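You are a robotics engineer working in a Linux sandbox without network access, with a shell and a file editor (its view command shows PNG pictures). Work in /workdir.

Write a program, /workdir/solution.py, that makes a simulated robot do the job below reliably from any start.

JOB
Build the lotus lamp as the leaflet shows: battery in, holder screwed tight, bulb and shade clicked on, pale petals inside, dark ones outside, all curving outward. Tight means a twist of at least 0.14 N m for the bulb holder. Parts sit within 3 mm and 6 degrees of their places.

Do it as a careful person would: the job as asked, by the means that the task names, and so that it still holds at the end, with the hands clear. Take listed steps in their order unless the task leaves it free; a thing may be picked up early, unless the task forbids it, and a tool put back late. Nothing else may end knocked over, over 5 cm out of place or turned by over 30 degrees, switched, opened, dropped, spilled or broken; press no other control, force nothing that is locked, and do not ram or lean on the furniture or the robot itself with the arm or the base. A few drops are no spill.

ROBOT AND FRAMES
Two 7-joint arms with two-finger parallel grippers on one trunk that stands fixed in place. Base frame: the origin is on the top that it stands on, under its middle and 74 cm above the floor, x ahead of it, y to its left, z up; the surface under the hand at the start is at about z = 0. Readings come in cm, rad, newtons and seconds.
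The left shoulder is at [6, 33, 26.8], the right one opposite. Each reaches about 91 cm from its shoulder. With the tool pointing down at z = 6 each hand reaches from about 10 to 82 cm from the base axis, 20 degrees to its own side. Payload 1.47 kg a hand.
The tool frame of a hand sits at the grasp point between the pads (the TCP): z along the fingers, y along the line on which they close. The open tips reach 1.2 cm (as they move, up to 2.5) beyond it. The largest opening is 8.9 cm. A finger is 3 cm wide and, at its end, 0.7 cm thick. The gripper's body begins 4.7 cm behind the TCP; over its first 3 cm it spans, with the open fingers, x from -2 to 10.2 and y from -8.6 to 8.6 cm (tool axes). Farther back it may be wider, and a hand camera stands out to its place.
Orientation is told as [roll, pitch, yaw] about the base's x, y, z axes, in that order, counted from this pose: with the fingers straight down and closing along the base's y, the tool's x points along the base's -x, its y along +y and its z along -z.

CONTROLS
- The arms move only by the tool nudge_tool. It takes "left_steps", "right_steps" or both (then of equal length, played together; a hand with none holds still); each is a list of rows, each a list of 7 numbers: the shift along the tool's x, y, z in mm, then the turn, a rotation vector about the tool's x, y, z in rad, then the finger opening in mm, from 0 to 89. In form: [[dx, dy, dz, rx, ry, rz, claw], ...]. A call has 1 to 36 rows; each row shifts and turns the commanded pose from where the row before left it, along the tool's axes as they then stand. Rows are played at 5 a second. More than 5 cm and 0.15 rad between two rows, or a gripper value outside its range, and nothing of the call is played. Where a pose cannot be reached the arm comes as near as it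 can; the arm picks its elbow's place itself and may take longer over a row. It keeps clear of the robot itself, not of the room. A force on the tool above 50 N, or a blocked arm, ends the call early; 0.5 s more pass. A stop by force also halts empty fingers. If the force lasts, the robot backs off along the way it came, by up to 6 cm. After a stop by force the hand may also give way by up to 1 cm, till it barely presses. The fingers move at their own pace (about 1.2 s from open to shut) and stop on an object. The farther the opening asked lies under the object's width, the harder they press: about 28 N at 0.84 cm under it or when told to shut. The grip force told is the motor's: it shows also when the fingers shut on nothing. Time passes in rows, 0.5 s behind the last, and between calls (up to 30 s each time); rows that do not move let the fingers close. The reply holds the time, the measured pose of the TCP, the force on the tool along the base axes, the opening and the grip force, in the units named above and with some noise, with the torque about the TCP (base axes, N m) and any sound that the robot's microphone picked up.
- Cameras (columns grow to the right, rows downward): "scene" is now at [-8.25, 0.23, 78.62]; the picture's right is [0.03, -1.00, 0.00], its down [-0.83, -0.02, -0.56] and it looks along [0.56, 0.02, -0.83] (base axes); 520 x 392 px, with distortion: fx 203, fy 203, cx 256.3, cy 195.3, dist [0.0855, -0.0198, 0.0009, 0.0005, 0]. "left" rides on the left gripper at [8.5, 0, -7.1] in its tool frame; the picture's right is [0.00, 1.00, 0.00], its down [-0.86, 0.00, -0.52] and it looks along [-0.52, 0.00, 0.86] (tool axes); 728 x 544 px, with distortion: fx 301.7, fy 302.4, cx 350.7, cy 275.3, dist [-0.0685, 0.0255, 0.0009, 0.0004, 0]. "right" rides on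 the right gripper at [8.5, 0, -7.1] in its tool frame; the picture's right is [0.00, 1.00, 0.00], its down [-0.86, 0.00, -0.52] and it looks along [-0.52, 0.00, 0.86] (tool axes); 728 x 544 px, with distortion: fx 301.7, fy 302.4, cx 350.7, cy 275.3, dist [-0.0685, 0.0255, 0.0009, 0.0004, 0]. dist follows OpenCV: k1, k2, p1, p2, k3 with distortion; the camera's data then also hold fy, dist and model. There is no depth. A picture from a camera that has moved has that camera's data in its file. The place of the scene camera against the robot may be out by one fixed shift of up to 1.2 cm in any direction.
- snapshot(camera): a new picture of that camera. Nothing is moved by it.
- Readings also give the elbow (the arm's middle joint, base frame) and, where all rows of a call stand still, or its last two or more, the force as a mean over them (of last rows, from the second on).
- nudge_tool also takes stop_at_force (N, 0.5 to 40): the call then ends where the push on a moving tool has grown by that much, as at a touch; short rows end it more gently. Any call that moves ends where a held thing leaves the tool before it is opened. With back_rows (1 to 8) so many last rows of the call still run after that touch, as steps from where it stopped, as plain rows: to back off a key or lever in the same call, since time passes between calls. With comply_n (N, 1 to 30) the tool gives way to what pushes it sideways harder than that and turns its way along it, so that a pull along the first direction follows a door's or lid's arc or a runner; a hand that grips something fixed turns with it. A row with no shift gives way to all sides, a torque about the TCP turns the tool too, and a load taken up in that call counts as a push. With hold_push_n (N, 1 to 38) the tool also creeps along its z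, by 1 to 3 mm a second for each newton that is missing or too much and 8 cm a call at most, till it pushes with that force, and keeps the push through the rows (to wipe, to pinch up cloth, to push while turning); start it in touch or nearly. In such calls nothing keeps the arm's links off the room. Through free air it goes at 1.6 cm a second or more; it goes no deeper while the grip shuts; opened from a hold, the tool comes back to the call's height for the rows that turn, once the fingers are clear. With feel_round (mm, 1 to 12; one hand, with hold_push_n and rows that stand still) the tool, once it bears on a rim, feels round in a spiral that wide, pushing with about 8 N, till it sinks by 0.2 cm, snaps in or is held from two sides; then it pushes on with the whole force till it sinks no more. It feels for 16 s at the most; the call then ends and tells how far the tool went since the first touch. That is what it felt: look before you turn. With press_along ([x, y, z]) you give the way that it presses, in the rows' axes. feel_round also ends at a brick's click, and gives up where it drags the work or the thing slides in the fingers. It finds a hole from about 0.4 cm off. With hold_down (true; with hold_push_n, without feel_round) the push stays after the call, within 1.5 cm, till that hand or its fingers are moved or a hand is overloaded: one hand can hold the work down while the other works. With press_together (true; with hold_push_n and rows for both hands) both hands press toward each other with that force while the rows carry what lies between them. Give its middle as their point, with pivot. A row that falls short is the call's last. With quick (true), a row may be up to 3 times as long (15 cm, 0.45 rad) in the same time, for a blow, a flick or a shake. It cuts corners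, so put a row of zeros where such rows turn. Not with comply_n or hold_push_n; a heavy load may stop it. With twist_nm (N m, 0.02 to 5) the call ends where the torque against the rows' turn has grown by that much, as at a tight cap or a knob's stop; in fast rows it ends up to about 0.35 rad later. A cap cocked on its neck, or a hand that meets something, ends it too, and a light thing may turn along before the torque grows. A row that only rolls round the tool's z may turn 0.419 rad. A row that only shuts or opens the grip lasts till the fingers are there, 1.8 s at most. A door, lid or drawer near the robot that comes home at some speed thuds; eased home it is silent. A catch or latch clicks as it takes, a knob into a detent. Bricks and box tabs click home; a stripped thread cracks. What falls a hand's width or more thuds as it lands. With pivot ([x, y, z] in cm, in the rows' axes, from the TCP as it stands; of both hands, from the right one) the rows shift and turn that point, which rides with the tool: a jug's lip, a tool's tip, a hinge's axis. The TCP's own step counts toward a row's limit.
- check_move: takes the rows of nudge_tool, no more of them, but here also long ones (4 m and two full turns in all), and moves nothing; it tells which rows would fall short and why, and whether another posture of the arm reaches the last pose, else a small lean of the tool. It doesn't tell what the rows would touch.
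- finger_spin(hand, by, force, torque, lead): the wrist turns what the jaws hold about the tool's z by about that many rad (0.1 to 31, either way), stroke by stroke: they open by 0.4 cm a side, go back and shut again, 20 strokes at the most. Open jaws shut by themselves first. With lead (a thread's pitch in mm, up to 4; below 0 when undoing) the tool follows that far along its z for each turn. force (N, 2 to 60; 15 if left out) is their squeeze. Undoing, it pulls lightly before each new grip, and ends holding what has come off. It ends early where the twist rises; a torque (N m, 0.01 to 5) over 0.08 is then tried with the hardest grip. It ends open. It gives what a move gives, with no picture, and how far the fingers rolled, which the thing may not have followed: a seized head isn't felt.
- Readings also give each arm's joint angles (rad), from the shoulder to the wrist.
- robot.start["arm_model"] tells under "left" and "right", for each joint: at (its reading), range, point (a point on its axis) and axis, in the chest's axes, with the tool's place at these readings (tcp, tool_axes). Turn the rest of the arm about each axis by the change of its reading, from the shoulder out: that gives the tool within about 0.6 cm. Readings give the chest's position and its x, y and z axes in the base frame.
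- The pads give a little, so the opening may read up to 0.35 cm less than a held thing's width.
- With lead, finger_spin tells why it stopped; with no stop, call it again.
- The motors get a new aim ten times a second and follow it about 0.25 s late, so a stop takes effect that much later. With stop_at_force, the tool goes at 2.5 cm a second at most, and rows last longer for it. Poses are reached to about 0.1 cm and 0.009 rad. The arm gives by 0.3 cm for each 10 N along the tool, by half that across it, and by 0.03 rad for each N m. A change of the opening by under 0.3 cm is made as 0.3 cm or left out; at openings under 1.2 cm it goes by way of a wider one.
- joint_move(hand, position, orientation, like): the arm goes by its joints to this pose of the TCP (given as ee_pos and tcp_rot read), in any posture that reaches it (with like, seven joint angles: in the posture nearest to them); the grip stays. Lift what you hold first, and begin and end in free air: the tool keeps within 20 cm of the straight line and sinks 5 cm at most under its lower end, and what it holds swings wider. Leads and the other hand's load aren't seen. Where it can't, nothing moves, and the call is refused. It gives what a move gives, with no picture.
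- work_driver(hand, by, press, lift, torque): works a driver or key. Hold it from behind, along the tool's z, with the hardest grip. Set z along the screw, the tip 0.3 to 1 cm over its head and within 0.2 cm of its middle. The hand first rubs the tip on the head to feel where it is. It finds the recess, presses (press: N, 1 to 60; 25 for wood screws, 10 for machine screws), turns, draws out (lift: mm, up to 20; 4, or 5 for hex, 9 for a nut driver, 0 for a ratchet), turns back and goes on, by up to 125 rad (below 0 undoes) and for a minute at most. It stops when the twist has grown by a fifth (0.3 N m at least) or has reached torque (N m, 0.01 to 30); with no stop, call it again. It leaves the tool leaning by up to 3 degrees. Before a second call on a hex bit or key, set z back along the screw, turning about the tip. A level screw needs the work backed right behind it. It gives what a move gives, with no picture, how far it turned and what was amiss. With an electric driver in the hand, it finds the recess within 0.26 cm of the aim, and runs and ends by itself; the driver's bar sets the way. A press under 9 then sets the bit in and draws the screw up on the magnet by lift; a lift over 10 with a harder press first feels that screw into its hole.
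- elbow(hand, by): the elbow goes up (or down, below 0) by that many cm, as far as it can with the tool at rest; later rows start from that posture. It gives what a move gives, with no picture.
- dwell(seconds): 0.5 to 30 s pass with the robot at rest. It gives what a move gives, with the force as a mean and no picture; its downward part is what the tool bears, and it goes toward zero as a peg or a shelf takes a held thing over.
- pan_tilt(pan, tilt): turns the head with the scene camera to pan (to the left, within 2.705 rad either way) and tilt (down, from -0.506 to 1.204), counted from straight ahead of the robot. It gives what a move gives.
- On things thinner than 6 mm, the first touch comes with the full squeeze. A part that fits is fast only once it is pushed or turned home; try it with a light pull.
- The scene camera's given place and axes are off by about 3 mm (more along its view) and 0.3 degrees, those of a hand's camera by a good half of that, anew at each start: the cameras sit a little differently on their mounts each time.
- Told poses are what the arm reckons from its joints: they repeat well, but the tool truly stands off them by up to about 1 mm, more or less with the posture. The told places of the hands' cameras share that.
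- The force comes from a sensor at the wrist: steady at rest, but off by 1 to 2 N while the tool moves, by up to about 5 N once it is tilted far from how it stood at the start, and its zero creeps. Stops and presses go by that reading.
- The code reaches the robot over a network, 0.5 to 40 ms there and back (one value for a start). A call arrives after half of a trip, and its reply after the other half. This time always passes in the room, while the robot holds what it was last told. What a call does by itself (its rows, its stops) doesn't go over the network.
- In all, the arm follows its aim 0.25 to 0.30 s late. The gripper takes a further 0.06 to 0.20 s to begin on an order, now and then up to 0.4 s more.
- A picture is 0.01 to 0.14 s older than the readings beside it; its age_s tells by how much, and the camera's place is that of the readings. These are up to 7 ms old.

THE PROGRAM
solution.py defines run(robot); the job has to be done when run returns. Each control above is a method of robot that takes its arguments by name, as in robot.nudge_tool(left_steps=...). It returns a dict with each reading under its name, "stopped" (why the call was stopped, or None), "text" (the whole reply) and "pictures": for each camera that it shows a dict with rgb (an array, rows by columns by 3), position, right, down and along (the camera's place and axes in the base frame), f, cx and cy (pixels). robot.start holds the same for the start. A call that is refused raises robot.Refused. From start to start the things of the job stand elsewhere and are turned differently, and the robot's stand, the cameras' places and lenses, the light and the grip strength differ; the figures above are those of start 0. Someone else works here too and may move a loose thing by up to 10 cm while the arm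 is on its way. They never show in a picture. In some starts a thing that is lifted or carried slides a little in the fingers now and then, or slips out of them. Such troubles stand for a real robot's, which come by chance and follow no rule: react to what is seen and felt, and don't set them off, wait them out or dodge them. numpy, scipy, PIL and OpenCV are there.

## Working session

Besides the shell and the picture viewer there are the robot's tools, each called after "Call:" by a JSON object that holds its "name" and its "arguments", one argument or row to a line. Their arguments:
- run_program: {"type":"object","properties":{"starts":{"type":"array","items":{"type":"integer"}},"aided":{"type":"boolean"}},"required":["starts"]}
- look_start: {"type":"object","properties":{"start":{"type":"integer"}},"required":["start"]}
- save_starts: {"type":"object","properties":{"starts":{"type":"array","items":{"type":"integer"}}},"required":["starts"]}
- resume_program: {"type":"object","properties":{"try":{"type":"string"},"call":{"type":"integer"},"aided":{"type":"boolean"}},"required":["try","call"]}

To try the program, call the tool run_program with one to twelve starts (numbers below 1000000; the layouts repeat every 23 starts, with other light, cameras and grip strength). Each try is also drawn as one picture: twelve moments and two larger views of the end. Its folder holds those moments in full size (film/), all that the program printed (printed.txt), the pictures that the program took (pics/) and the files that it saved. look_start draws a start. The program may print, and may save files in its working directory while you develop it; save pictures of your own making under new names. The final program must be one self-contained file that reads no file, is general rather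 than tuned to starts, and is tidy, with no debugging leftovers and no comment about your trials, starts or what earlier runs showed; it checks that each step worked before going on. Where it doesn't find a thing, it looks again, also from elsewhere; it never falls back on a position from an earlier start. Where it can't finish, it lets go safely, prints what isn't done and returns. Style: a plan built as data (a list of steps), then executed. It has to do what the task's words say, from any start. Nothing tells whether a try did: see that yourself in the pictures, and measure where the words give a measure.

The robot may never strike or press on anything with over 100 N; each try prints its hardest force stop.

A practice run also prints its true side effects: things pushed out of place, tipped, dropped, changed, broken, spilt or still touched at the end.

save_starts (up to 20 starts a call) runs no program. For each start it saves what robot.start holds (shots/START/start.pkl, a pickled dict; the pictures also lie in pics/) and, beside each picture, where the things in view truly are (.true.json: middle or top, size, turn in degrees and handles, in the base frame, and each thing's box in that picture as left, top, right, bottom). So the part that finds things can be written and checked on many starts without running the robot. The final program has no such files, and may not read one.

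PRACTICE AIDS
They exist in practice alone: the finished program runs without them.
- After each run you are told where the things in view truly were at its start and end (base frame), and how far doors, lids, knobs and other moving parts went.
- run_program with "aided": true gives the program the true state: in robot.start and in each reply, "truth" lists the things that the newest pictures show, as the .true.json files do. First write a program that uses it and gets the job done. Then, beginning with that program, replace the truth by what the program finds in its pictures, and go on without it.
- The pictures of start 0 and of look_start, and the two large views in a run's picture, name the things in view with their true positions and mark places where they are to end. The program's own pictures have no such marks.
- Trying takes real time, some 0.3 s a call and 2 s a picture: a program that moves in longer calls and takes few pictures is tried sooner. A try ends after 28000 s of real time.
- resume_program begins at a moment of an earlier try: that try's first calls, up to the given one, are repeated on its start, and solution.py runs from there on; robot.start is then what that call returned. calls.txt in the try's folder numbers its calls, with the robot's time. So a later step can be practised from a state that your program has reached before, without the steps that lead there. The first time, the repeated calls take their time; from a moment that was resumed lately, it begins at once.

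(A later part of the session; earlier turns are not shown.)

Call:
{"name": "run_program", "arguments": {
  "starts": [231,249,245,235,240,239,241,244,236,250,232,233],
  "aided": true
}}

```text
start 231: the program ran to its end; ended at 1168 s after 771 calls; force stops 0; side effects: none; picture: runs/045_start231/film.png
truly, at the start (base frame, cm): battery pack middle [48.2, -42.4, 1.5], turned -3.0 degrees; pale lamp petal middle [52.4, -10.4, 1.4], turned -139.0 degrees; pale lamp petal middle [38.4, -10.8, 1.4], turned -141.0 degrees; pale lamp petal middle [47.5, -22.2, 1.4], turned -10.0 degrees; pale lamp petal middle [61.9, -5.7, 1.4], turned -151.0 degrees; pale lamp petal middle [27.1, -25.3, 1.0], turned -14.0 degrees; pale lamp petal middle [58.5, -31.7, 1.4], turned -117.0 degrees; pale lamp petal middle [47.5, -30.4, 1.4], turned 87.0 degrees; pale lamp petal middle [62.8, -20.0, 1.4], turned 166.0 degrees; dark lamp petal middle [42.2, 45.5, 1.0], turned -27.0 degrees; dark lamp petal middle [50.1, 30.0, 7.1], turned 90.0 degrees; dark lamp petal middle [32.0, 44.6, 1.1], turned -19.0 degrees; dark lamp petal middle [48.7, 41.7, 1.7], turned 87.0 degrees; dark lamp petal middle [31.0, 32.5, 1.6], turned -23.0 degrees; dark lamp petal middle [39.7, 26.1, 2.3], turned 164.0 degrees; dark lamp petal middle [31.4, 20.1, 3.4], turned 60.0 degrees
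truly, at the end (base frame, cm): pale lamp petal middle [44.0, 7.8, 8.6], turned 0.0 degrees; pale lamp petal middle [49.8, 1.9, 8.6], turned -90.0 degrees; pale lamp petal middle [43.9, -3.9, 8.6], turned 180.0 degrees; pale lamp petal middle [38.1, 2.0, 8.6], turned 90.0 degrees; pale lamp petal middle [25.3, -20.8, 0.7], turned 28.0 degrees; pale lamp petal middle [39.8, -2.2, 8.6], turned 135.0 degrees; pale lamp petal middle [39.9, 6.1, 8.6], turned 45.0 degrees; pale lamp petal middle [48.1, 6.1, 8.6], turned -45.0 degrees; dark lamp petal middle [42.2, 45.5, 1.0], turned -27.0 degrees; dark lamp petal middle [50.1, 30.0, 7.1], turned 90.0 degrees; dark lamp petal middle [32.0, 44.8, 1.0], turned -18.0 degrees; dark lamp petal middle [48.8, 41.7, 1.7], turned 87.0 degrees; dark lamp petal middle [31.0, 32.5, 1.6], turned -23.0 degrees; dark lamp petal middle [39.8, 26.2, 2.3], turned 165.0 degrees; dark lamp petal middle [32.1, 19.8, 1.6], turned 33.0 degrees; dark lamp petal middle [58.5, 14.0, 1.6], turned -60.0 degrees
12 steps 6 troubles  gave up early RES end cpu115 mem257

start 249: the program ran to its end; ended at 1732 s after 1189 calls; force stops 0; side effects: none; picture: runs/045_start249/film.png
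truly, at the start (base frame, cm): battery pack middle [34.1, -47.2, 1.5], turned -177.0 degrees; pale lamp petal middle [57.8, -42.7, 2.1], turned -116.0 degrees; pale lamp petal middle [38.8, -15.9, 2.2], turned 153.0 degrees; pale lamp petal middle [58.5, -10.2, 1.5], turned 106.0 degrees; pale lamp petal middle [42.0, -35.5, 2.2], turned 25.0 degrees; pale lamp petal middle [53.7, -36.0, 2.4], turned -47.0 degrees; pale lamp petal middle [47.8, -34.8, 2.2], turned -84.0 degrees; pale lamp petal middle [53.5, -26.3, 1.9], turned -98.0 degrees; pale lamp petal middle [63.2, -39.8, 1.0], turned -103.0 degrees; dark lamp petal middle [51.8, 8.3, 1.6], turned -156.0 degrees; dark lamp petal middle [35.3, 13.7, 2.5], turned 79.0 degrees; dark lamp petal middle [57.9, 37.1, 1.5], turned -112.0 degrees; dark lamp petal middle [59.1, -5.3, 2.1], turned -176.0 degrees; dark lamp petal middle [59.1, 15.7, 3.4], turned 172.0 degrees; dark lamp petal middle [40.5, 26.3, 2.3], turned 17.0 degrees; dark lamp petal middle [26.9, 29.6, 1.2], turned 11.0 degrees
truly, at the end (base frame, cm): pale lamp petal middle [39.8, -7.2, 8.6], turned 135.0 degrees; pale lamp petal middle [49.9, -3.0, 8.6], turned -90.0 degrees; pale lamp petal middle [48.2, -7.2, 8.6], turned -135.0 degrees; pale lamp petal middle [48.1, 1.2, 8.6], turned -45.0 degrees; pale lamp petal middle [38.1, -3.0, 8.6], turned 90.0 degrees; pale lamp petal middle [44.0, -8.9, 8.6], turned -180.0 degrees; pale lamp petal middle [44.0, 2.8, 8.6], turned 0.0 degrees; pale lamp petal middle [39.8, 1.1, 8.6], turned 45.0 degrees; dark lamp petal middle [52.8, 0.7, 9.1], turned -67.0 degrees; dark lamp petal middle [40.3, 5.8, 9.1], turned 23.0 degrees; dark lamp petal middle [52.9, -6.7, 9.1], turned -112.0 degrees;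 dark lamp petal middle [35.1, -6.7, 9.1], turned 113.0 degrees; dark lamp petal middle [35.1, 0.6, 9.1], turned 68.0 degrees; dark lamp petal middle [47.7, -11.9, 9.1], turned -157.0 degrees; dark lamp petal middle [40.3, -11.9, 9.1], turned 158.0 degrees; dark lamp petal middle [47.6, 5.8, 9.1], turned -22.0 degrees
20 steps 3 troubles  The lamp is built. RES end cpu122 mem254

start 245: the program ran to its end; ended at 1507 s after 1045 calls; force stops 0; side effects: none; picture: runs/045_start245/film.png
truly, at the start (base frame, cm): battery pack middle [60.3, 9.9, 2.6], turned -17.0 degrees; pale lamp petal middle [30.0, -31.3, 1.1], turned 79.0 degrees; pale lamp petal middle [59.4, -12.6, 2.1], turned -174.0 degrees; pale lamp petal middle [49.2, -22.3, 2.1], turned 16.0 degrees; pale lamp petal middle [62.1, -7.6, 1.2], turned 130.0 degrees; pale lamp petal middle [31.5, -23.6, 1.2], turned -81.0 degrees; pale lamp petal middle [33.9, -16.9, 2.8], turned 88.0 degrees; pale lamp petal middle [44.9, -14.5, 2.1], turned 32.0 degrees; pale lamp petal middle [59.6, -1.8, 1.7], turned 8.0 degrees; dark lamp petal middle [25.6, 26.9, 1.1], turned 123.0 degrees; dark lamp petal middle [57.8, 44.2, 1.3], turned -83.0 degrees; dark lamp petal middle [55.7, 35.5, 2.1], turned 165.0 degrees; dark lamp petal middle [46.4, 14.6, 2.4], turned 127.0 degrees; dark lamp petal middle [41.9, 30.0, 7.1], turned 90.0 degrees; dark lamp petal middle [34.2, 43.6, 1.3], turned -44.0 degrees; dark lamp petal middle [46.3, 44.7, 1.2], turned -73.0 degrees
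truly, at the end (base frame, cm): pale lamp petal middle [48.2, -2.2, 8.6], turned -135.0 degrees; pale lamp petal middle [44.1, 7.9, 8.6], turned 0.0 degrees; pale lamp petal middle [39.9, 6.2, 8.6], turned 45.0 degrees; pale lamp petal middle [44.1, -3.9, 8.6], turned 180.0 degrees; pale lamp petal middle [39.9, -2.1, 8.6], turned 135.0 degrees; pale lamp petal middle [48.2, 6.1, 8.6], turned -45.0 degrees; pale lamp petal middle [49.9, 2.0, 8.6], turned -90.0 degrees; pale lamp petal middle [38.2, 2.0, 8.6], turned 90.0 degrees; dark lamp petal middle [47.7, -6.9, 9.1], turned -158.0 degrees; dark lamp petal middle [40.4, -6.9, 9.1], turned 157.0 degrees; dark lamp petal middle [47.8, 10.9, 9.1], turned -23.0 degrees; dark lamp petal middle [40.4, 10.9, 9.1], turned 22.0 degrees; dark lamp petal middle [52.9, 5.7, 9.1], turned -68.0 degrees; dark lamp petal middle [52.9, -1.7, 9.1], turned -113.0 degrees; dark lamp petal middle [35.2, 5.7, 9.1], turned 67.0 degrees; dark lamp petal middle [35.2, -1.6, 9.1], turned 112.0 degrees
20 steps 1 troubles  The lamp is built. RES end cpu114 mem240

start 235: the program ran to its end; ended at 1299 s after 887 calls; force stops 0; side effects: none; picture: runs/045_start235/film.png
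truly, at the start (base frame, cm): battery pack middle [58.8, -41.7, 2.6], turned -178.0 degrees; pale lamp petal middle [57.8, -17.6, 1.4], turned -140.0 degrees; pale lamp petal middle [49.6, -24.4, 2.3], turned 134.0 degrees; pale lamp petal middle [32.1, -19.5, 1.4], turned -164.0 degrees; pale lamp petal middle [56.6, 0.1, 1.4], turned -168.0 degrees; pale lamp petal middle [40.4, -22.6, 1.4], turned -163.0 degrees; pale lamp petal middle [39.4, -42.3, 1.1], turned -163.0 degrees; pale lamp petal middle [29.8, -37.6, 1.1], turned 84.0 degrees; pale lamp petal middle [58.3, -30.9, 1.4], turned -115.0 degrees; dark lamp petal middle [62.2, 39.9, 1.0], turned -13.0 degrees; dark lamp petal middle [49.4, 18.9, 3.0], turned -176.0 degrees; dark lamp petal middle [55.4, 39.3, 1.4], turned -57.0 degrees; dark lamp petal middle [62.5, 3.4, 1.6], turned -133.0 degrees; dark lamp petal middle [41.9, 25.0, 7.1], turned 90.0 degrees; dark lamp petal middle [45.8, 13.9, 2.6], turned -119.0 degrees; dark lamp petal middle [27.1, 25.4, 1.1], turned 90.0 degrees
truly, at the end (base frame, cm): pale lamp petal middle [44.1, 2.9, 8.6], turned 0.0 degrees; pale lamp petal middle [38.2, -3.0, 8.6], turned 90.0 degrees; pale lamp petal middle [48.2, -7.2, 8.6], turned -135.0 degrees; pale lamp petal middle [39.9, -7.2, 8.6], turned 135.0 degrees; pale lamp petal middle [49.9, -3.0, 8.6], turned -90.0 degrees; pale lamp petal middle [39.9, 1.2, 8.6], turned 45.0 degrees; pale lamp petal middle [48.2, 1.2, 8.6], turned -45.0 degrees; pale lamp petal middle [44.1, -8.9, 8.6], turned 180.0 degrees; dark lamp petal middle [52.9, -6.7, 9.1], turned -113.0 degrees; dark lamp petal middle [40.4, 5.9, 9.1], turned 22.0 degrees; dark lamp petal middle [40.4, -11.9, 9.1], turned 157.0 degrees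; dark lamp petal middle [52.9, 0.7, 9.1], turned -68.0 degrees; dark lamp petal middle [47.8, -11.8, 9.1], turned -158.0 degrees; dark lamp petal middle [35.2, -6.7, 9.1], turned 112.0 degrees; dark lamp petal middle [35.2, 0.7, 9.1], turned 67.0 degrees; dark lamp petal middle [47.8, 5.9, 9.1], turned -23.0 degrees
20 steps 0 troubles  The lamp is built. RES end cpu100 mem242

start 240: the program ran to its end; ended at 1534 s after 963 calls; force stops 0; side effects: lotus outer4 is still touched; picture: runs/045_start240/film.png
truly, at the start (base frame, cm): battery pack middle [55.9, -22.4, 2.6], turned 25.0 degrees; pale lamp petal middle [59.0, -8.1, 1.4], turned 63.0 degrees; pale lamp petal middle [37.9, -26.3, 2.4], turned -111.0 degrees; pale lamp petal middle [46.0, -37.6, 2.0], turned -173.0 degrees; pale lamp petal middle [61.4, -17.3, 1.3], turned 43.0 degrees; pale lamp petal middle [27.4, -25.3, 0.7], turned -177.0 degrees; pale lamp petal middle [62.2, -37.8, 1.1], turned -34.0 degrees; pale lamp petal middle [36.5, -12.7, 1.4], turned 122.0 degrees; pale lamp petal middle [35.2, -37.2, 1.4], turned -126.0 degrees; dark lamp petal middle [37.5, 46.5, 1.0], turned -45.0 degrees; dark lamp petal middle [61.3, 4.8, 1.5], turned 140.0 degrees; dark lamp petal middle [53.8, 30.3, 3.2], turned 125.0 degrees; dark lamp petal middle [49.3, 22.1, 3.1], turned 83.0 degrees; dark lamp petal middle [37.7, 23.6, 3.1], turned 105.0 degrees; dark lamp petal middle [47.1, 42.4, 1.6], turned -85.0 degrees; dark lamp petal middle [45.6, 14.4, 1.6], turned -107.0 degrees
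truly, at the end (base frame, cm): pale lamp petal middle [44.2, 7.8, 8.6], turned 0.0 degrees; pale lamp petal middle [44.1, -3.9, 8.6], turned 180.0 degrees; pale lamp petal middle [48.3, 6.1, 8.6], turned -45.0 degrees; pale lamp petal middle [38.2, 2.0, 8.6], turned 90.0 degrees; pale lamp petal middle [48.3, -2.2, 8.6], turned -135.0 degrees; pale lamp petal middle [39.9, -2.2, 8.6], turned 135.0 degrees; pale lamp petal middle [50.0, 1.9, 8.6], turned -90.0 degrees; pale lamp petal middle [40.0, 6.1, 8.6], turned 45.0 degrees; dark lamp petal middle [37.6, 46.4, 1.0], turned -45.0 degrees; dark lamp petal middle [61.3, 4.9, 1.5], turned 139.0 degrees; dark lamp petal middle [34.4, -36.9, 1.5], turned -53.0 degrees; dark lamp petal middle [53.0, 5.6, 9.1], turned -68.0 degrees; dark lamp petal middle [40.1, 12.4, 20.6], turned 20.0 degrees; dark lamp petal middle [47.2, 42.3, 1.6], turned -85.0 degrees; dark lamp petal middle [45.7, 14.3, 1.6], turned -107.0 degrees; dark lamp petal middle [28.0, 37.8, 1.4], turned 21.0 degrees
14 steps 8 troubles  gave up early RES end cpu123 mem254

start 239: the program ran to its end; ended at 1469 s after 1017 calls; force stops 0; side effects: none; picture: runs/045_start239/film.png
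truly, at the start (base frame, cm): battery pack middle [38.2, -31.7, 2.6], turned 110.0 degrees; pale lamp petal middle [60.1, -0.4, 1.4], turned 147.0 degrees; pale lamp petal middle [28.4, -23.7, 1.1], turned -114.0 degrees; pale lamp petal middle [51.6, -29.8, 2.0], turned 126.0 degrees; pale lamp petal middle [37.0, -38.1, 1.1], turned 129.0 degrees; pale lamp petal middle [49.4, -19.8, 1.9], turned 172.0 degrees; pale lamp petal middle [59.8, -22.2, 1.4], turned 8.0 degrees; pale lamp petal middle [40.5, -24.1, 2.2], turned 47.0 degrees; pale lamp petal middle [34.5, -11.0, 1.4], turned -91.0 degrees; dark lamp petal middle [60.5, -13.1, 2.2], turned -157.0 degrees; dark lamp petal middle [59.8, 27.6, 4.2], turned 13.0 degrees; dark lamp petal middle [61.2, 45.5, 1.0], turned -37.0 degrees; dark lamp petal middle [39.0, 15.6, 1.6], turned 165.0 degrees; dark lamp petal middle [30.6, 43.0, 1.5], turned 42.0 degrees; dark lamp petal middle [37.1, 44.3, 1.3], turned 89.0 degrees; dark lamp petal middle [43.7, 32.9, 3.1], turned -4.0 degrees
truly, at the end (base frame, cm): pale lamp petal middle [44.1, 7.9, 8.6], turned 0.0 degrees; pale lamp petal middle [39.9, 6.2, 8.6], turned 45.0 degrees; pale lamp petal middle [48.2, 6.1, 8.6], turned -45.0 degrees; pale lamp petal middle [44.1, -3.9, 8.6], turned -180.0 degrees; pale lamp petal middle [39.9, -2.2, 8.6], turned 135.0 degrees; pale lamp petal middle [48.2, -2.2, 8.6], turned -135.0 degrees; pale lamp petal middle [38.2, 2.0, 8.6], turned 90.0 degrees; pale lamp petal middle [49.9, 2.0, 8.6], turned -90.0 degrees; dark lamp petal middle [40.4, 10.9, 9.1], turned 23.0 degrees; dark lamp petal middle [35.2, 5.7, 9.1], turned 68.0 degrees; dark lamp petal middle [47.7, 10.9, 9.1], turned -22.0 degrees; dark lamp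 petal middle [52.9, 5.7, 9.1], turned -67.0 degrees; dark lamp petal middle [52.9, -1.7, 9.1], turned -112.0 degrees; dark lamp petal middle [40.4, -6.9, 9.1], turned 158.0 degrees; dark lamp petal middle [47.7, -6.9, 9.1], turned -157.0 degrees; dark lamp petal middle [35.2, -1.7, 9.1], turned 113.0 degrees
20 steps 0 troubles  The lamp is built. RES end cpu105 mem241

start 241: the program ran to its end; ended at 1579 s after 1035 calls; force stops 0; side effects: none; picture: runs/045_start241/film.png
truly, at the start (base frame, cm): battery pack middle [60.1, -3.5, 2.6], turned 132.0 degrees; pale lamp petal middle [48.2, -25.7, 1.5], turned -30.0 degrees; pale lamp petal middle [32.4, -14.7, 1.4], turned -3.0 degrees; pale lamp petal middle [45.1, -37.3, 1.8], turned 145.0 degrees; pale lamp petal middle [52.0, -13.5, 2.1], turned 5.0 degrees; pale lamp petal middle [61.8, -13.0, 1.3], turned 145.0 degrees; pale lamp petal middle [32.1, -34.1, 1.4], turned 123.0 degrees; pale lamp petal middle [45.2, -10.1, 2.2], turned -161.0 degrees; pale lamp petal middle [35.7, -21.1, 2.2], turned 134.0 degrees; dark lamp petal middle [57.0, 6.1, 2.4], turned 75.0 degrees; dark lamp petal middle [54.2, 42.1, 1.6], turned 84.0 degrees; dark lamp petal middle [52.6, 36.0, 4.4], turned -109.0 degrees; dark lamp petal middle [44.1, 47.2, 1.0], turned -37.0 degrees; dark lamp petal middle [40.1, 35.1, 1.6], turned 2.0 degrees; dark lamp petal middle [51.7, 16.5, 1.6], turned -146.0 degrees; dark lamp petal middle [58.6, 20.9, 2.1], turned 84.0 degrees
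truly, at the end (base frame, cm): pale lamp petal middle [39.8, 6.2, 8.6], turned 45.0 degrees; pale lamp petal middle [38.1, 2.0, 8.6], turned 90.0 degrees; pale lamp petal middle [48.1, -2.1, 8.6], turned -135.0 degrees; pale lamp petal middle [44.0, 7.9, 8.6], turned 0.0 degrees; pale lamp petal middle [44.0, -3.9, 8.6], turned 180.0 degrees; pale lamp petal middle [39.8, -2.2, 8.6], turned 135.0 degrees; pale lamp petal middle [49.8, 2.0, 8.6], turned -90.0 degrees; pale lamp petal middle [48.1, 6.2, 8.6], turned -45.0 degrees; dark lamp petal middle [52.8, 5.8, 9.1], turned -68.0 degrees; dark lamp petal middle [40.3, 10.9, 9.1], turned 22.0 degrees; dark lamp petal middle [52.8, -1.7, 9.1], turned -113.0 degrees; dark lamp petal middle [40.3, -6.9, 9.1], turned 157.0 degrees; dark lamp petal middle [35.1, 5.7, 9.1], turned 67.0 degrees; dark lamp petal middle [47.6, -6.9, 9.1], turned -158.0 degrees; dark lamp petal middle [47.6, 10.9, 9.1], turned -23.0 degrees; dark lamp petal middle [35.1, -1.6, 9.1], turned 112.0 degrees
20 steps 8 troubles  The lamp is built. RES end cpu174 mem252

start 244: the program ran to its end; ended at 1480 s after 991 calls; force stops 0; side effects: none; picture: runs/045_start244/film.png
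truly, at the start (base frame, cm): battery pack middle [55.5, -16.7, 2.6], turned -165.0 degrees; pale lamp petal middle [37.1, -9.8, 1.4], turned -120.0 degrees; pale lamp petal middle [47.6, -25.1, 1.9], turned -22.0 degrees; pale lamp petal middle [59.1, -33.5, 1.4], turned -145.0 degrees; pale lamp petal middle [44.2, -12.0, 1.8], turned -128.0 degrees; pale lamp petal middle [51.1, -37.7, 1.7], turned -148.0 degrees; pale lamp petal middle [60.5, -7.7, 1.4], turned -69.0 degrees; pale lamp petal middle [59.6, -23.4, 1.4], turned 148.0 degrees; pale lamp petal middle [35.1, -38.1, 1.3], turned 120.0 degrees; dark lamp petal middle [50.1, 22.0, 7.1], turned 90.0 degrees; dark lamp petal middle [60.7, 24.7, 2.0], turned 48.0 degrees; dark lamp petal middle [32.4, 43.8, 1.2], turned -26.0 degrees; dark lamp petal middle [42.7, 14.8, 2.8], turned -163.0 degrees; dark lamp petal middle [57.8, 30.8, 2.2], turned 158.0 degrees; dark lamp petal middle [41.9, 38.0, 7.1], turned 90.0 degrees; dark lamp petal middle [55.1, 14.6, 1.6], turned 54.0 degrees
truly, at the end (base frame, cm): pale lamp petal middle [44.0, 7.9, 8.6], turned 0.0 degrees; pale lamp petal middle [48.2, -2.1, 8.6], turned -135.0 degrees; pale lamp petal middle [48.2, 6.1, 8.6], turned -45.0 degrees; pale lamp petal middle [49.9, 2.0, 8.6], turned -90.0 degrees; pale lamp petal middle [39.9, 6.2, 8.6], turned 45.0 degrees; pale lamp petal middle [38.1, 2.0, 8.6], turned 90.0 degrees; pale lamp petal middle [44.0, -3.9, 8.6], turned 180.0 degrees; pale lamp petal middle [39.9, -2.2, 8.6], turned 135.0 degrees; dark lamp petal middle [40.3, 10.9, 9.1], turned 22.0 degrees; dark lamp petal middle [47.7, 10.9, 9.1], turned -23.0 degrees; dark lamp petal middle [47.7, -6.9, 9.1], turned -158.0 degrees; dark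 lamp petal middle [40.3, -6.9, 9.1], turned 157.0 degrees; dark lamp petal middle [35.1, 5.7, 9.1], turned 67.0 degrees; dark lamp petal middle [35.1, -1.7, 9.1], turned 112.0 degrees; dark lamp petal middle [52.9, 5.7, 9.1], turned -68.0 degrees; dark lamp petal middle [52.9, -1.6, 9.1], turned -113.0 degrees
20 steps 7 troubles  The lamp is built. RES end cpu105 mem244

start 236: the program ran to its end; ended at 1609 s after 1108 calls; force stops 0; side effects: none; picture: runs/045_start236/film.png
truly, at the start (base frame, cm): battery pack middle [53.7, -14.3, 2.6], turned -28.0 degrees; pale lamp petal middle [59.3, -3.0, 1.4], turned 2.0 degrees; pale lamp petal middle [40.8, -22.6, 2.1], turned 159.0 degrees; pale lamp petal middle [46.6, -17.7, 2.3], turned -126.0 degrees; pale lamp petal middle [33.5, -15.2, 2.3], turned 47.0 degrees; pale lamp petal middle [44.0, -10.9, 1.4], turned 110.0 degrees; pale lamp petal middle [40.8, -33.5, 2.2], turned 58.0 degrees; pale lamp petal middle [55.6, -40.4, 1.0], turned -76.0 degrees; pale lamp petal middle [48.1, -37.6, 1.1], turned -173.0 degrees; dark lamp petal middle [49.1, 36.8, 2.5], turned 128.0 degrees; dark lamp petal middle [59.7, 24.9, 2.2], turned 158.0 degrees; dark lamp petal middle [58.9, 41.7, 1.6], turned 12.0 degrees; dark lamp petal middle [64.8, 10.6, 1.1], turned -1.0 degrees; dark lamp petal middle [53.6, 27.7, 3.1], turned -149.0 degrees; dark lamp petal middle [37.2, 25.2, 2.5], turned 94.0 degrees; dark lamp petal middle [32.4, 29.7, 2.7], turned -100.0 degrees
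truly, at the end (base frame, cm): pale lamp petal middle [44.1, 7.8, 8.6], turned 0.0 degrees; pale lamp petal middle [48.1, -2.3, 8.6], turned -135.0 degrees; pale lamp petal middle [39.8, -2.2, 8.6], turned 135.0 degrees; pale lamp petal middle [38.1, 1.9, 8.6], turned 90.0 degrees; pale lamp petal middle [49.9, 1.8, 8.6], turned -90.0 degrees; pale lamp petal middle [44.0, -4.0, 8.6], turned 180.0 degrees; pale lamp petal middle [39.9, 6.1, 8.6], turned 45.0 degrees; pale lamp petal middle [48.2, 6.0, 8.6], turned -45.0 degrees; dark lamp petal middle [35.1, -1.7, 9.1], turned 112.0 degrees; dark lamp petal middle [40.4, 10.8, 9.1], turned 22.0 degrees; dark lamp petal middle [35.2, 5.7, 9.1], turned 67.0 degrees; dark lamp petal middle [40.2, -6.9, 9.1], turned 157.0 degrees; dark lamp petal middle [52.9, 5.5, 9.1], turned -68.0 degrees; dark lamp petal middle [52.9, -1.8, 9.1], turned -113.0 degrees; dark lamp petal middle [47.8, 10.7, 9.1], turned -23.0 degrees; dark lamp petal middle [47.6, -7.0, 9.1], turned -158.0 degrees
20 steps 5 troubles  The lamp is built. RES end cpu124 mem261

start 250: the program ran to its end; ended at 1740 s after 1048 calls; force stops 0; side effects: none; picture: runs/045_start250/film.png
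truly, at the start (base frame, cm): battery pack middle [33.3, -26.5, 2.6], turned 161.0 degrees; pale lamp petal middle [63.1, -22.6, 1.0], turned 87.0 degrees; pale lamp petal middle [57.5, -38.3, 1.4], turned 167.0 degrees; pale lamp petal middle [38.4, -41.7, 1.2], turned -173.0 degrees; pale lamp petal middle [47.1, -32.6, 2.6], turned -168.0 degrees; pale lamp petal middle [59.6, -12.7, 1.4], turned -158.0 degrees; pale lamp petal middle [44.8, -35.1, 1.4], turned -107.0 degrees; pale lamp petal middle [32.9, -18.5, 1.4], turned -49.0 degrees; pale lamp petal middle [31.9, -36.6, 1.7], turned 45.0 degrees; dark lamp petal middle [64.0, -4.9, 1.3], turned -95.0 degrees; dark lamp petal middle [55.9, 14.5, 2.6], turned -37.0 degrees; dark lamp petal middle [46.6, 24.6, 2.6], turned -31.0 degrees; dark lamp petal middle [65.1, 5.1, 1.0], turned -175.0 degrees; dark lamp petal middle [61.7, 16.1, 1.8], turned -126.0 degrees; dark lamp petal middle [37.0, 30.6, 1.6], turned -145.0 degrees; dark lamp petal middle [33.3, 14.0, 2.3], turned 57.0 degrees
truly, at the end (base frame, cm): pale lamp petal middle [38.1, -3.0, 8.6], turned 90.0 degrees; pale lamp petal middle [39.8, -7.2, 8.6], turned 135.0 degrees; pale lamp petal middle [48.1, -7.3, 8.6], turned -135.0 degrees; pale lamp petal middle [43.9, -9.0, 8.6], turned 180.0 degrees; pale lamp petal middle [49.8, -3.1, 8.6], turned -90.0 degrees; pale lamp petal middle [48.2, 1.0, 8.6], turned -45.0 degrees; pale lamp petal middle [44.0, 2.8, 8.6], turned 0.0 degrees; pale lamp petal middle [39.8, 1.1, 8.6], turned 45.0 degrees; dark lamp petal middle [40.3, 5.8, 9.1], turned 22.0 degrees; dark lamp petal middle [47.7, 5.8, 9.1], turned -23.0 degrees; dark lamp petal middle [52.8, -6.8, 9.1], turned -113.0 degrees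; dark lamp petal middle [40.2, -11.9, 9.1], turned 157.0 degrees; dark lamp petal middle [35.1, 0.7, 9.1], turned 67.0 degrees; dark lamp petal middle [35.1, -6.7, 9.1], turned 112.0 degrees; dark lamp petal middle [52.9, 0.5, 9.1], turned -68.0 degrees; dark lamp petal middle [47.6, -12.0, 9.1], turned -158.0 degrees
20 steps 6 troubles  The lamp is built. RES end cpu475 mem250

start 232: the program ran to its end; ended at 1405 s after 962 calls; force stops 0; side effects: none; picture: runs/045_start232/film.png
truly, at the start (base frame, cm): battery pack middle [63.0, -26.2, 2.6], turned 26.0 degrees; pale lamp petal middle [28.4, -28.5, 1.1], turned 163.0 degrees; pale lamp petal middle [58.8, -43.6, 1.3], turned 109.0 degrees; pale lamp petal middle [63.3, -20.3, 1.1], turned 35.0 degrees; pale lamp petal middle [52.3, -32.7, 3.1], turned 172.0 degrees; pale lamp petal middle [52.7, -43.0, 1.9], turned 91.0 degrees; pale lamp petal middle [49.3, -36.0, 1.9], turned 93.0 degrees; pale lamp petal middle [32.2, -16.6, 1.4], turned -141.0 degrees; pale lamp petal middle [36.6, -38.7, 1.4], turned -178.0 degrees; dark lamp petal middle [60.3, 11.9, 4.5], turned 12.0 degrees; dark lamp petal middle [55.5, 42.2, 1.0], turned 23.0 degrees; dark lamp petal middle [41.3, 35.9, 2.3], turned 157.0 degrees; dark lamp petal middle [35.3, 11.5, 1.6], turned 81.0 degrees; dark lamp petal middle [35.0, 28.2, 2.9], turned -10.0 degrees; dark lamp petal middle [37.0, 31.1, 1.6], turned -98.0 degrees; dark lamp petal middle [33.7, 17.0, 7.1], turned 90.0 degrees
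truly, at the end (base frame, cm): pale lamp petal middle [48.2, -7.2, 8.6], turned -135.0 degrees; pale lamp petal middle [39.9, 1.1, 8.6], turned 45.0 degrees; pale lamp petal middle [44.1, 2.8, 8.6], turned 0.0 degrees; pale lamp petal middle [38.2, -3.0, 8.6], turned 90.0 degrees; pale lamp petal middle [48.2, 1.1, 8.6], turned -45.0 degrees; pale lamp petal middle [39.9, -7.2, 8.6], turned 135.0 degrees; pale lamp petal middle [49.9, -3.1, 8.6], turned -90.0 degrees; pale lamp petal middle [44.0, -8.9, 8.6], turned 180.0 degrees; dark lamp petal middle [40.3, -11.9, 9.1], turned 157.0 degrees; dark lamp petal middle [35.2, 0.7, 9.1], turned 67.0 degrees; dark lamp petal middle [47.7, -11.9, 9.1], turned -158.0 degrees; dark lamp petal middle [40.4, 5.9, 9.1], turned 22.0 degrees; dark lamp petal middle [47.8, 5.8, 9.1], turned -23.0 degrees; dark lamp petal middle [52.9, -6.8, 9.1], turned -113.0 degrees; dark lamp petal middle [35.2, -6.7, 9.1], turned 112.0 degrees; dark lamp petal middle [52.9, 0.6, 9.1], turned -68.0 degrees
20 steps 1 troubles  The lamp is built. RES end cpu98 mem242

start 233: the program ran to its end; ended at 1385 s after 951 calls; force stops 0; side effects: none; picture: runs/045_start233/film.png
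truly, at the start (base frame, cm): battery pack middle [40.9, -12.5, 2.6], turned 70.0 degrees; pale lamp petal middle [35.8, -20.1, 3.1], turned -170.0 degrees; pale lamp petal middle [36.9, -41.1, 1.1], turned 18.0 degrees; pale lamp petal middle [61.1, -21.0, 1.2], turned -98.0 degrees; pale lamp petal middle [56.8, -4.5, 1.4], turned -75.0 degrees; pale lamp petal middle [56.6, -37.1, 1.2], turned -150.0 degrees; pale lamp petal middle [42.4, -35.6, 2.9], turned 138.0 degrees; pale lamp petal middle [61.3, -28.5, 1.2], turned 127.0 degrees; pale lamp petal middle [50.0, -27.3, 2.6], turned 109.0 degrees; dark lamp petal middle [45.6, 16.6, 1.6], turned -51.0 degrees; dark lamp petal middle [62.6, 32.4, 1.6], turned -174.0 degrees; dark lamp petal middle [38.8, 22.5, 2.4], turned -174.0 degrees; dark lamp petal middle [42.5, 24.5, 3.0], turned 110.0 degrees; dark lamp petal middle [32.4, 41.3, 1.6], turned 4.0 degrees; dark lamp petal middle [39.3, 36.0, 1.6], turned 171.0 degrees; dark lamp petal middle [33.1, 18.5, 2.3], turned 12.0 degrees
truly, at the end (base frame, cm): pale lamp petal middle [44.0, 7.9, 8.6], turned 0.0 degrees; pale lamp petal middle [48.1, -2.2, 8.6], turned -135.0 degrees; pale lamp petal middle [38.1, 2.0, 8.6], turned 90.0 degrees; pale lamp petal middle [49.9, 1.9, 8.6], turned -90.0 degrees; pale lamp petal middle [39.8, 6.1, 8.6], turned 45.0 degrees; pale lamp petal middle [48.2, 6.1, 8.6], turned -45.0 degrees; pale lamp petal middle [39.8, -2.2, 8.6], turned 135.0 degrees; pale lamp petal middle [44.0, -3.9, 8.6], turned 180.0 degrees; dark lamp petal middle [52.9, 5.6, 9.1], turned -68.0 degrees; dark lamp petal middle [47.7, 10.8, 9.1], turned -23.0 degrees; dark lamp petal middle [52.9, -1.7, 9.1], turned -113.0 degrees; dark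 lamp petal middle [35.1, -1.7, 9.1], turned 112.0 degrees; dark lamp petal middle [40.3, -6.9, 9.1], turned 157.0 degrees; dark lamp petal middle [47.6, -6.9, 9.1], turned -158.0 degrees; dark lamp petal middle [40.3, 10.9, 9.1], turned 22.0 degrees; dark lamp petal middle [35.1, 5.7, 9.1], turned 67.0 degrees
20 steps 0 troubles  The lamp is built. RES end cpu115 mem240
```

```bash
cd /workdir/runs; for r in 045_*; do echo "== $r"; grep -E "====|!!!!|RES drag |put_down|Not done|built" $r/log.txt | awk '/====/{last=$0; next} {if(last){print "  " substr(last,10,60); last=""} print "     " substr($0,5,120)}'; done
```

```text
== 045_start231
  battery in t52.2 n50 cpu35
     put_down {'across': True}
  shade clicked on t457.3 n255 cpu57
     put_down {'across': False}
  pale petal in socket 8 t950.4 n602 cpu83
     !!!! Changed the pale petal was missed 
     !!!! Changed the pale petal is stuck 
     !!!! Changed the pale petal is stuck 
     drag pale petal [ 26.42 -25.25   0.59] n665
     drag pale petal [ 25.88 -23.72   0.51] n681
     !!!! Missing no pale petal is to be seen 
     !!!! Missing no pale petal is to be seen 
     !!!! Missing no pale petal is to be seen 
== 045_start232
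  shade clicked on t372.1 n216 cpu53
     put_down {'across': False}
  pale petal in socket 6 t800.4 n523 cpu73
     !!!! Trouble the pale petal has slipped out of the right hand 
  pale petal in socket 8 t876.7 n581 cpu76
     drag pale petal [ 28.24 -28.42   0.91] n581
     drag pale petal [ 28.51 -28.32   1.04] n598
  dark petal in socket 8 t1347.6 n915 cpu96
     lamp is built.
== 045_start233
  bulb clicked on t273.8 n141 cpu57
     put_down {'across': False}
  dark petal in socket 2 t1108.1 n744 cpu101
     put_down {'across': True}
  dark petal in socket 8 t1311.7 n895 cpu109
     drag dark petal [38.79 22.6   2.42] n895
     lamp is built.
== 045_start235
  bulb clicked on t269.2 n135 cpu49
     put_down {'across': False}
  dark petal in socket 8 t1244.8 n847 cpu98
     lamp is built.
== 045_start236
  bulb clicked on t269.5 n143 cpu42
     put_down {'across': False}
  dark petal in socket 1 t908.4 n601 cpu89
     put_down {'across': True}
  dark petal in socket 3 t995.5 n663 cpu96
     !!!! Misfit the dark petal does not go in 
  dark petal in socket 2 t1194.3 n804 cpu102
     put_down {'across': True}
  dark petal in socket 8 t1416.2 n963 cpu113
     !!!! Trouble the dark petal has slipped out of the left hand 
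     !!!! Trouble the dark petal has slipped out of the left hand 
     !!!! Trouble the dark petal has slipped out of the left hand 
     drag dark petal [36.92 25.96  2.12] n1020
     !!!! Misfit the dark petal does not go in 
     lamp is built.
== 045_start239
  bulb clicked on t287.9 n147 cpu49
     put_down {'across': True}
  shade clicked on t412.1 n231 cpu58
     put_down {'across': False}
  pale petal in socket 8 t884.9 n584 cpu82
     put_down {'across': False}
  dark petal in socket 2 t1181.1 n801 cpu93
     put_down {'across': True}
  dark petal in socket 6 t1324.6 n906 cpu98
     drag dark petal [37.01 44.39  1.33] n906
  dark petal in socket 8 t1411.8 n972 cpu104
     lamp is built.
== 045_start240
  battery in t57.0 n51 cpu49
     !!!! Trouble the battery has slipped out of the right hand 
  bulb clicked on t310.8 n159 cpu65
     put_down {'across': False}
     put_down {'across': True}
  pale petal in socket 8 t983.3 n633 cpu98
     !!!! Changed the pale petal was missed 
     drag pale petal [ 27.46 -25.24   0.57] n652
     drag pale petal [ 27.78 -25.01   0.73] n669
  dark petal in socket 3 t1178.9 n764 cpu113
     !!!! Misfit the dark petal does not go in 
     !!!! Misfit the dark petal does not go in 
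     !!!! Misfit the dark petal does not go in 
     put_down {}
     !!!! Misfit the dark petal does not go in 
     !!!! Misfit the dark petal does not go in 
     !!!! Misfit the dark petal does not go in 
== 045_start241
  battery in t52.0 n50 cpu51
     !!!! Changed the battery was missed 
  shade clicked on t406.9 n226 cpu66
     !!!! Changed the dark petal is not where it was 
  dark petal in socket 3 t994.3 n621 cpu137
     !!!! Trouble the dark petal lies the other way round 
     !!!! Trouble the right hand missed the dark petal 
     !!!! Trouble the right hand missed the dark petal 
     !!!! Trouble the right hand missed the dark petal 
     put_down {}
  dark petal in socket 2 t1252.3 n799 cpu156
     !!!! Changed the dark petal was missed 
     put_down {'across': True}
  dark petal in socket 4 t1366.4 n878 cpu164
     !!!! Changed the dark petal was missed 
  dark petal in socket 8 t1495.6 n973 cpu168
     drag dark petal [52.61 34.93  2.27] n973
     lamp is built.
== 045_start244
  battery in t51.4 n50 cpu38
     !!!! Awkward the battery is not held so that it can be passed on 
     put_down {}
  pale petal in socket 3 t553.6 n327 cpu61
     put_down {}
  pale petal in socket 8 t907.7 n583 cpu76
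     !!!! Trouble the pale petal lies the other way round 
     !!!! Trouble the pale petal lies the other way round 
  dark petal in socket 1 t965.5 n625 cpu78
     !!!! Trouble the dark petal in the right hand is not to be made out 
     !!!! Trouble the left hand missed the dark petal 
     !!!! Trouble the left hand missed the dark petal 
     put_down {}
  dark petal in socket 2 t1221.3 n795 cpu94
     put_down {'across': True}
  dark petal in socket 6 t1368.2 n901 cpu101
     !!!! Changed the dark petal is not where it was 
  dark petal in socket 8 t1430.4 n949 cpu103
     lamp is built.
== 045_start245
  battery in t52.6 n50 cpu44
     put_down {}
  bulb clicked on t320.6 n178 cpu51
     put_down {'across': True}
     put_down {'across': True}
  dark petal in socket 7 t1154.0 n764 cpu99
     !!!! Trouble the dark petal has slipped out of the left hand 
  dark petal in socket 2 t1228.1 n821 cpu102
     put_down {'across': True}
  dark petal in socket 8 t1444.8 n989 cpu112
     lamp is built.
== 045_start249
  bulb clicked on t335.1 n176 cpu54
     !!!! Misfit the bulb does not click 
  shade clicked on t518.6 n300 cpu58
     put_down {'across': False}
  pale petal in socket 3 t678.7 n415 cpu70
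     !!!! Misfit the pale petal does not go in 
  pale petal in socket 8 t1048.8 n689 cpu84
     put_down {'across': False}
  dark petal in socket 8 t1521.7 n1033 cpu101
     drag dark petal [58.06 37.15  1.33] n1033
     drag dark petal [56.61 40.19  0.74] n1049
     drag dark petal [58.42 39.04  1.01] n1064
     drag dark petal [57.12 40.31  0.8 ] n1079
     !!!! Missing no dark petal can be grasped 
     lamp is built.
== 045_start250
  holder screwed tight t141.0 n88 cpu47
     drag holder [ 51.79 -16.52   3.16] n88
     !!!! Missing no holder can be grasped 
     drag holder [ 51.88 -16.58   3.24] n107
     !!!! Missing no holder can be grasped 
     drag holder [ 51.88 -16.58   3.18] n125
     !!!! Missing no holder can be grasped 
     drag holder [ 51.9  -16.65   3.17] n143
     !!!! Missing no holder can be grasped 
  bulb clicked on t629.2 n232 cpu420
     put_down {'across': False}
  dark petal in socket 6 t1550.8 n908 cpu463
     !!!! Changed the dark petal was missed 
     !!!! Trouble the dark petal lies the other way round 
  dark petal in socket 8 t1641.9 n978 cpu467
     drag dark petal [47.46 25.72  2.18] n978
     drag dark petal [47.24 24.15  2.35] n994
     lamp is built.
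```

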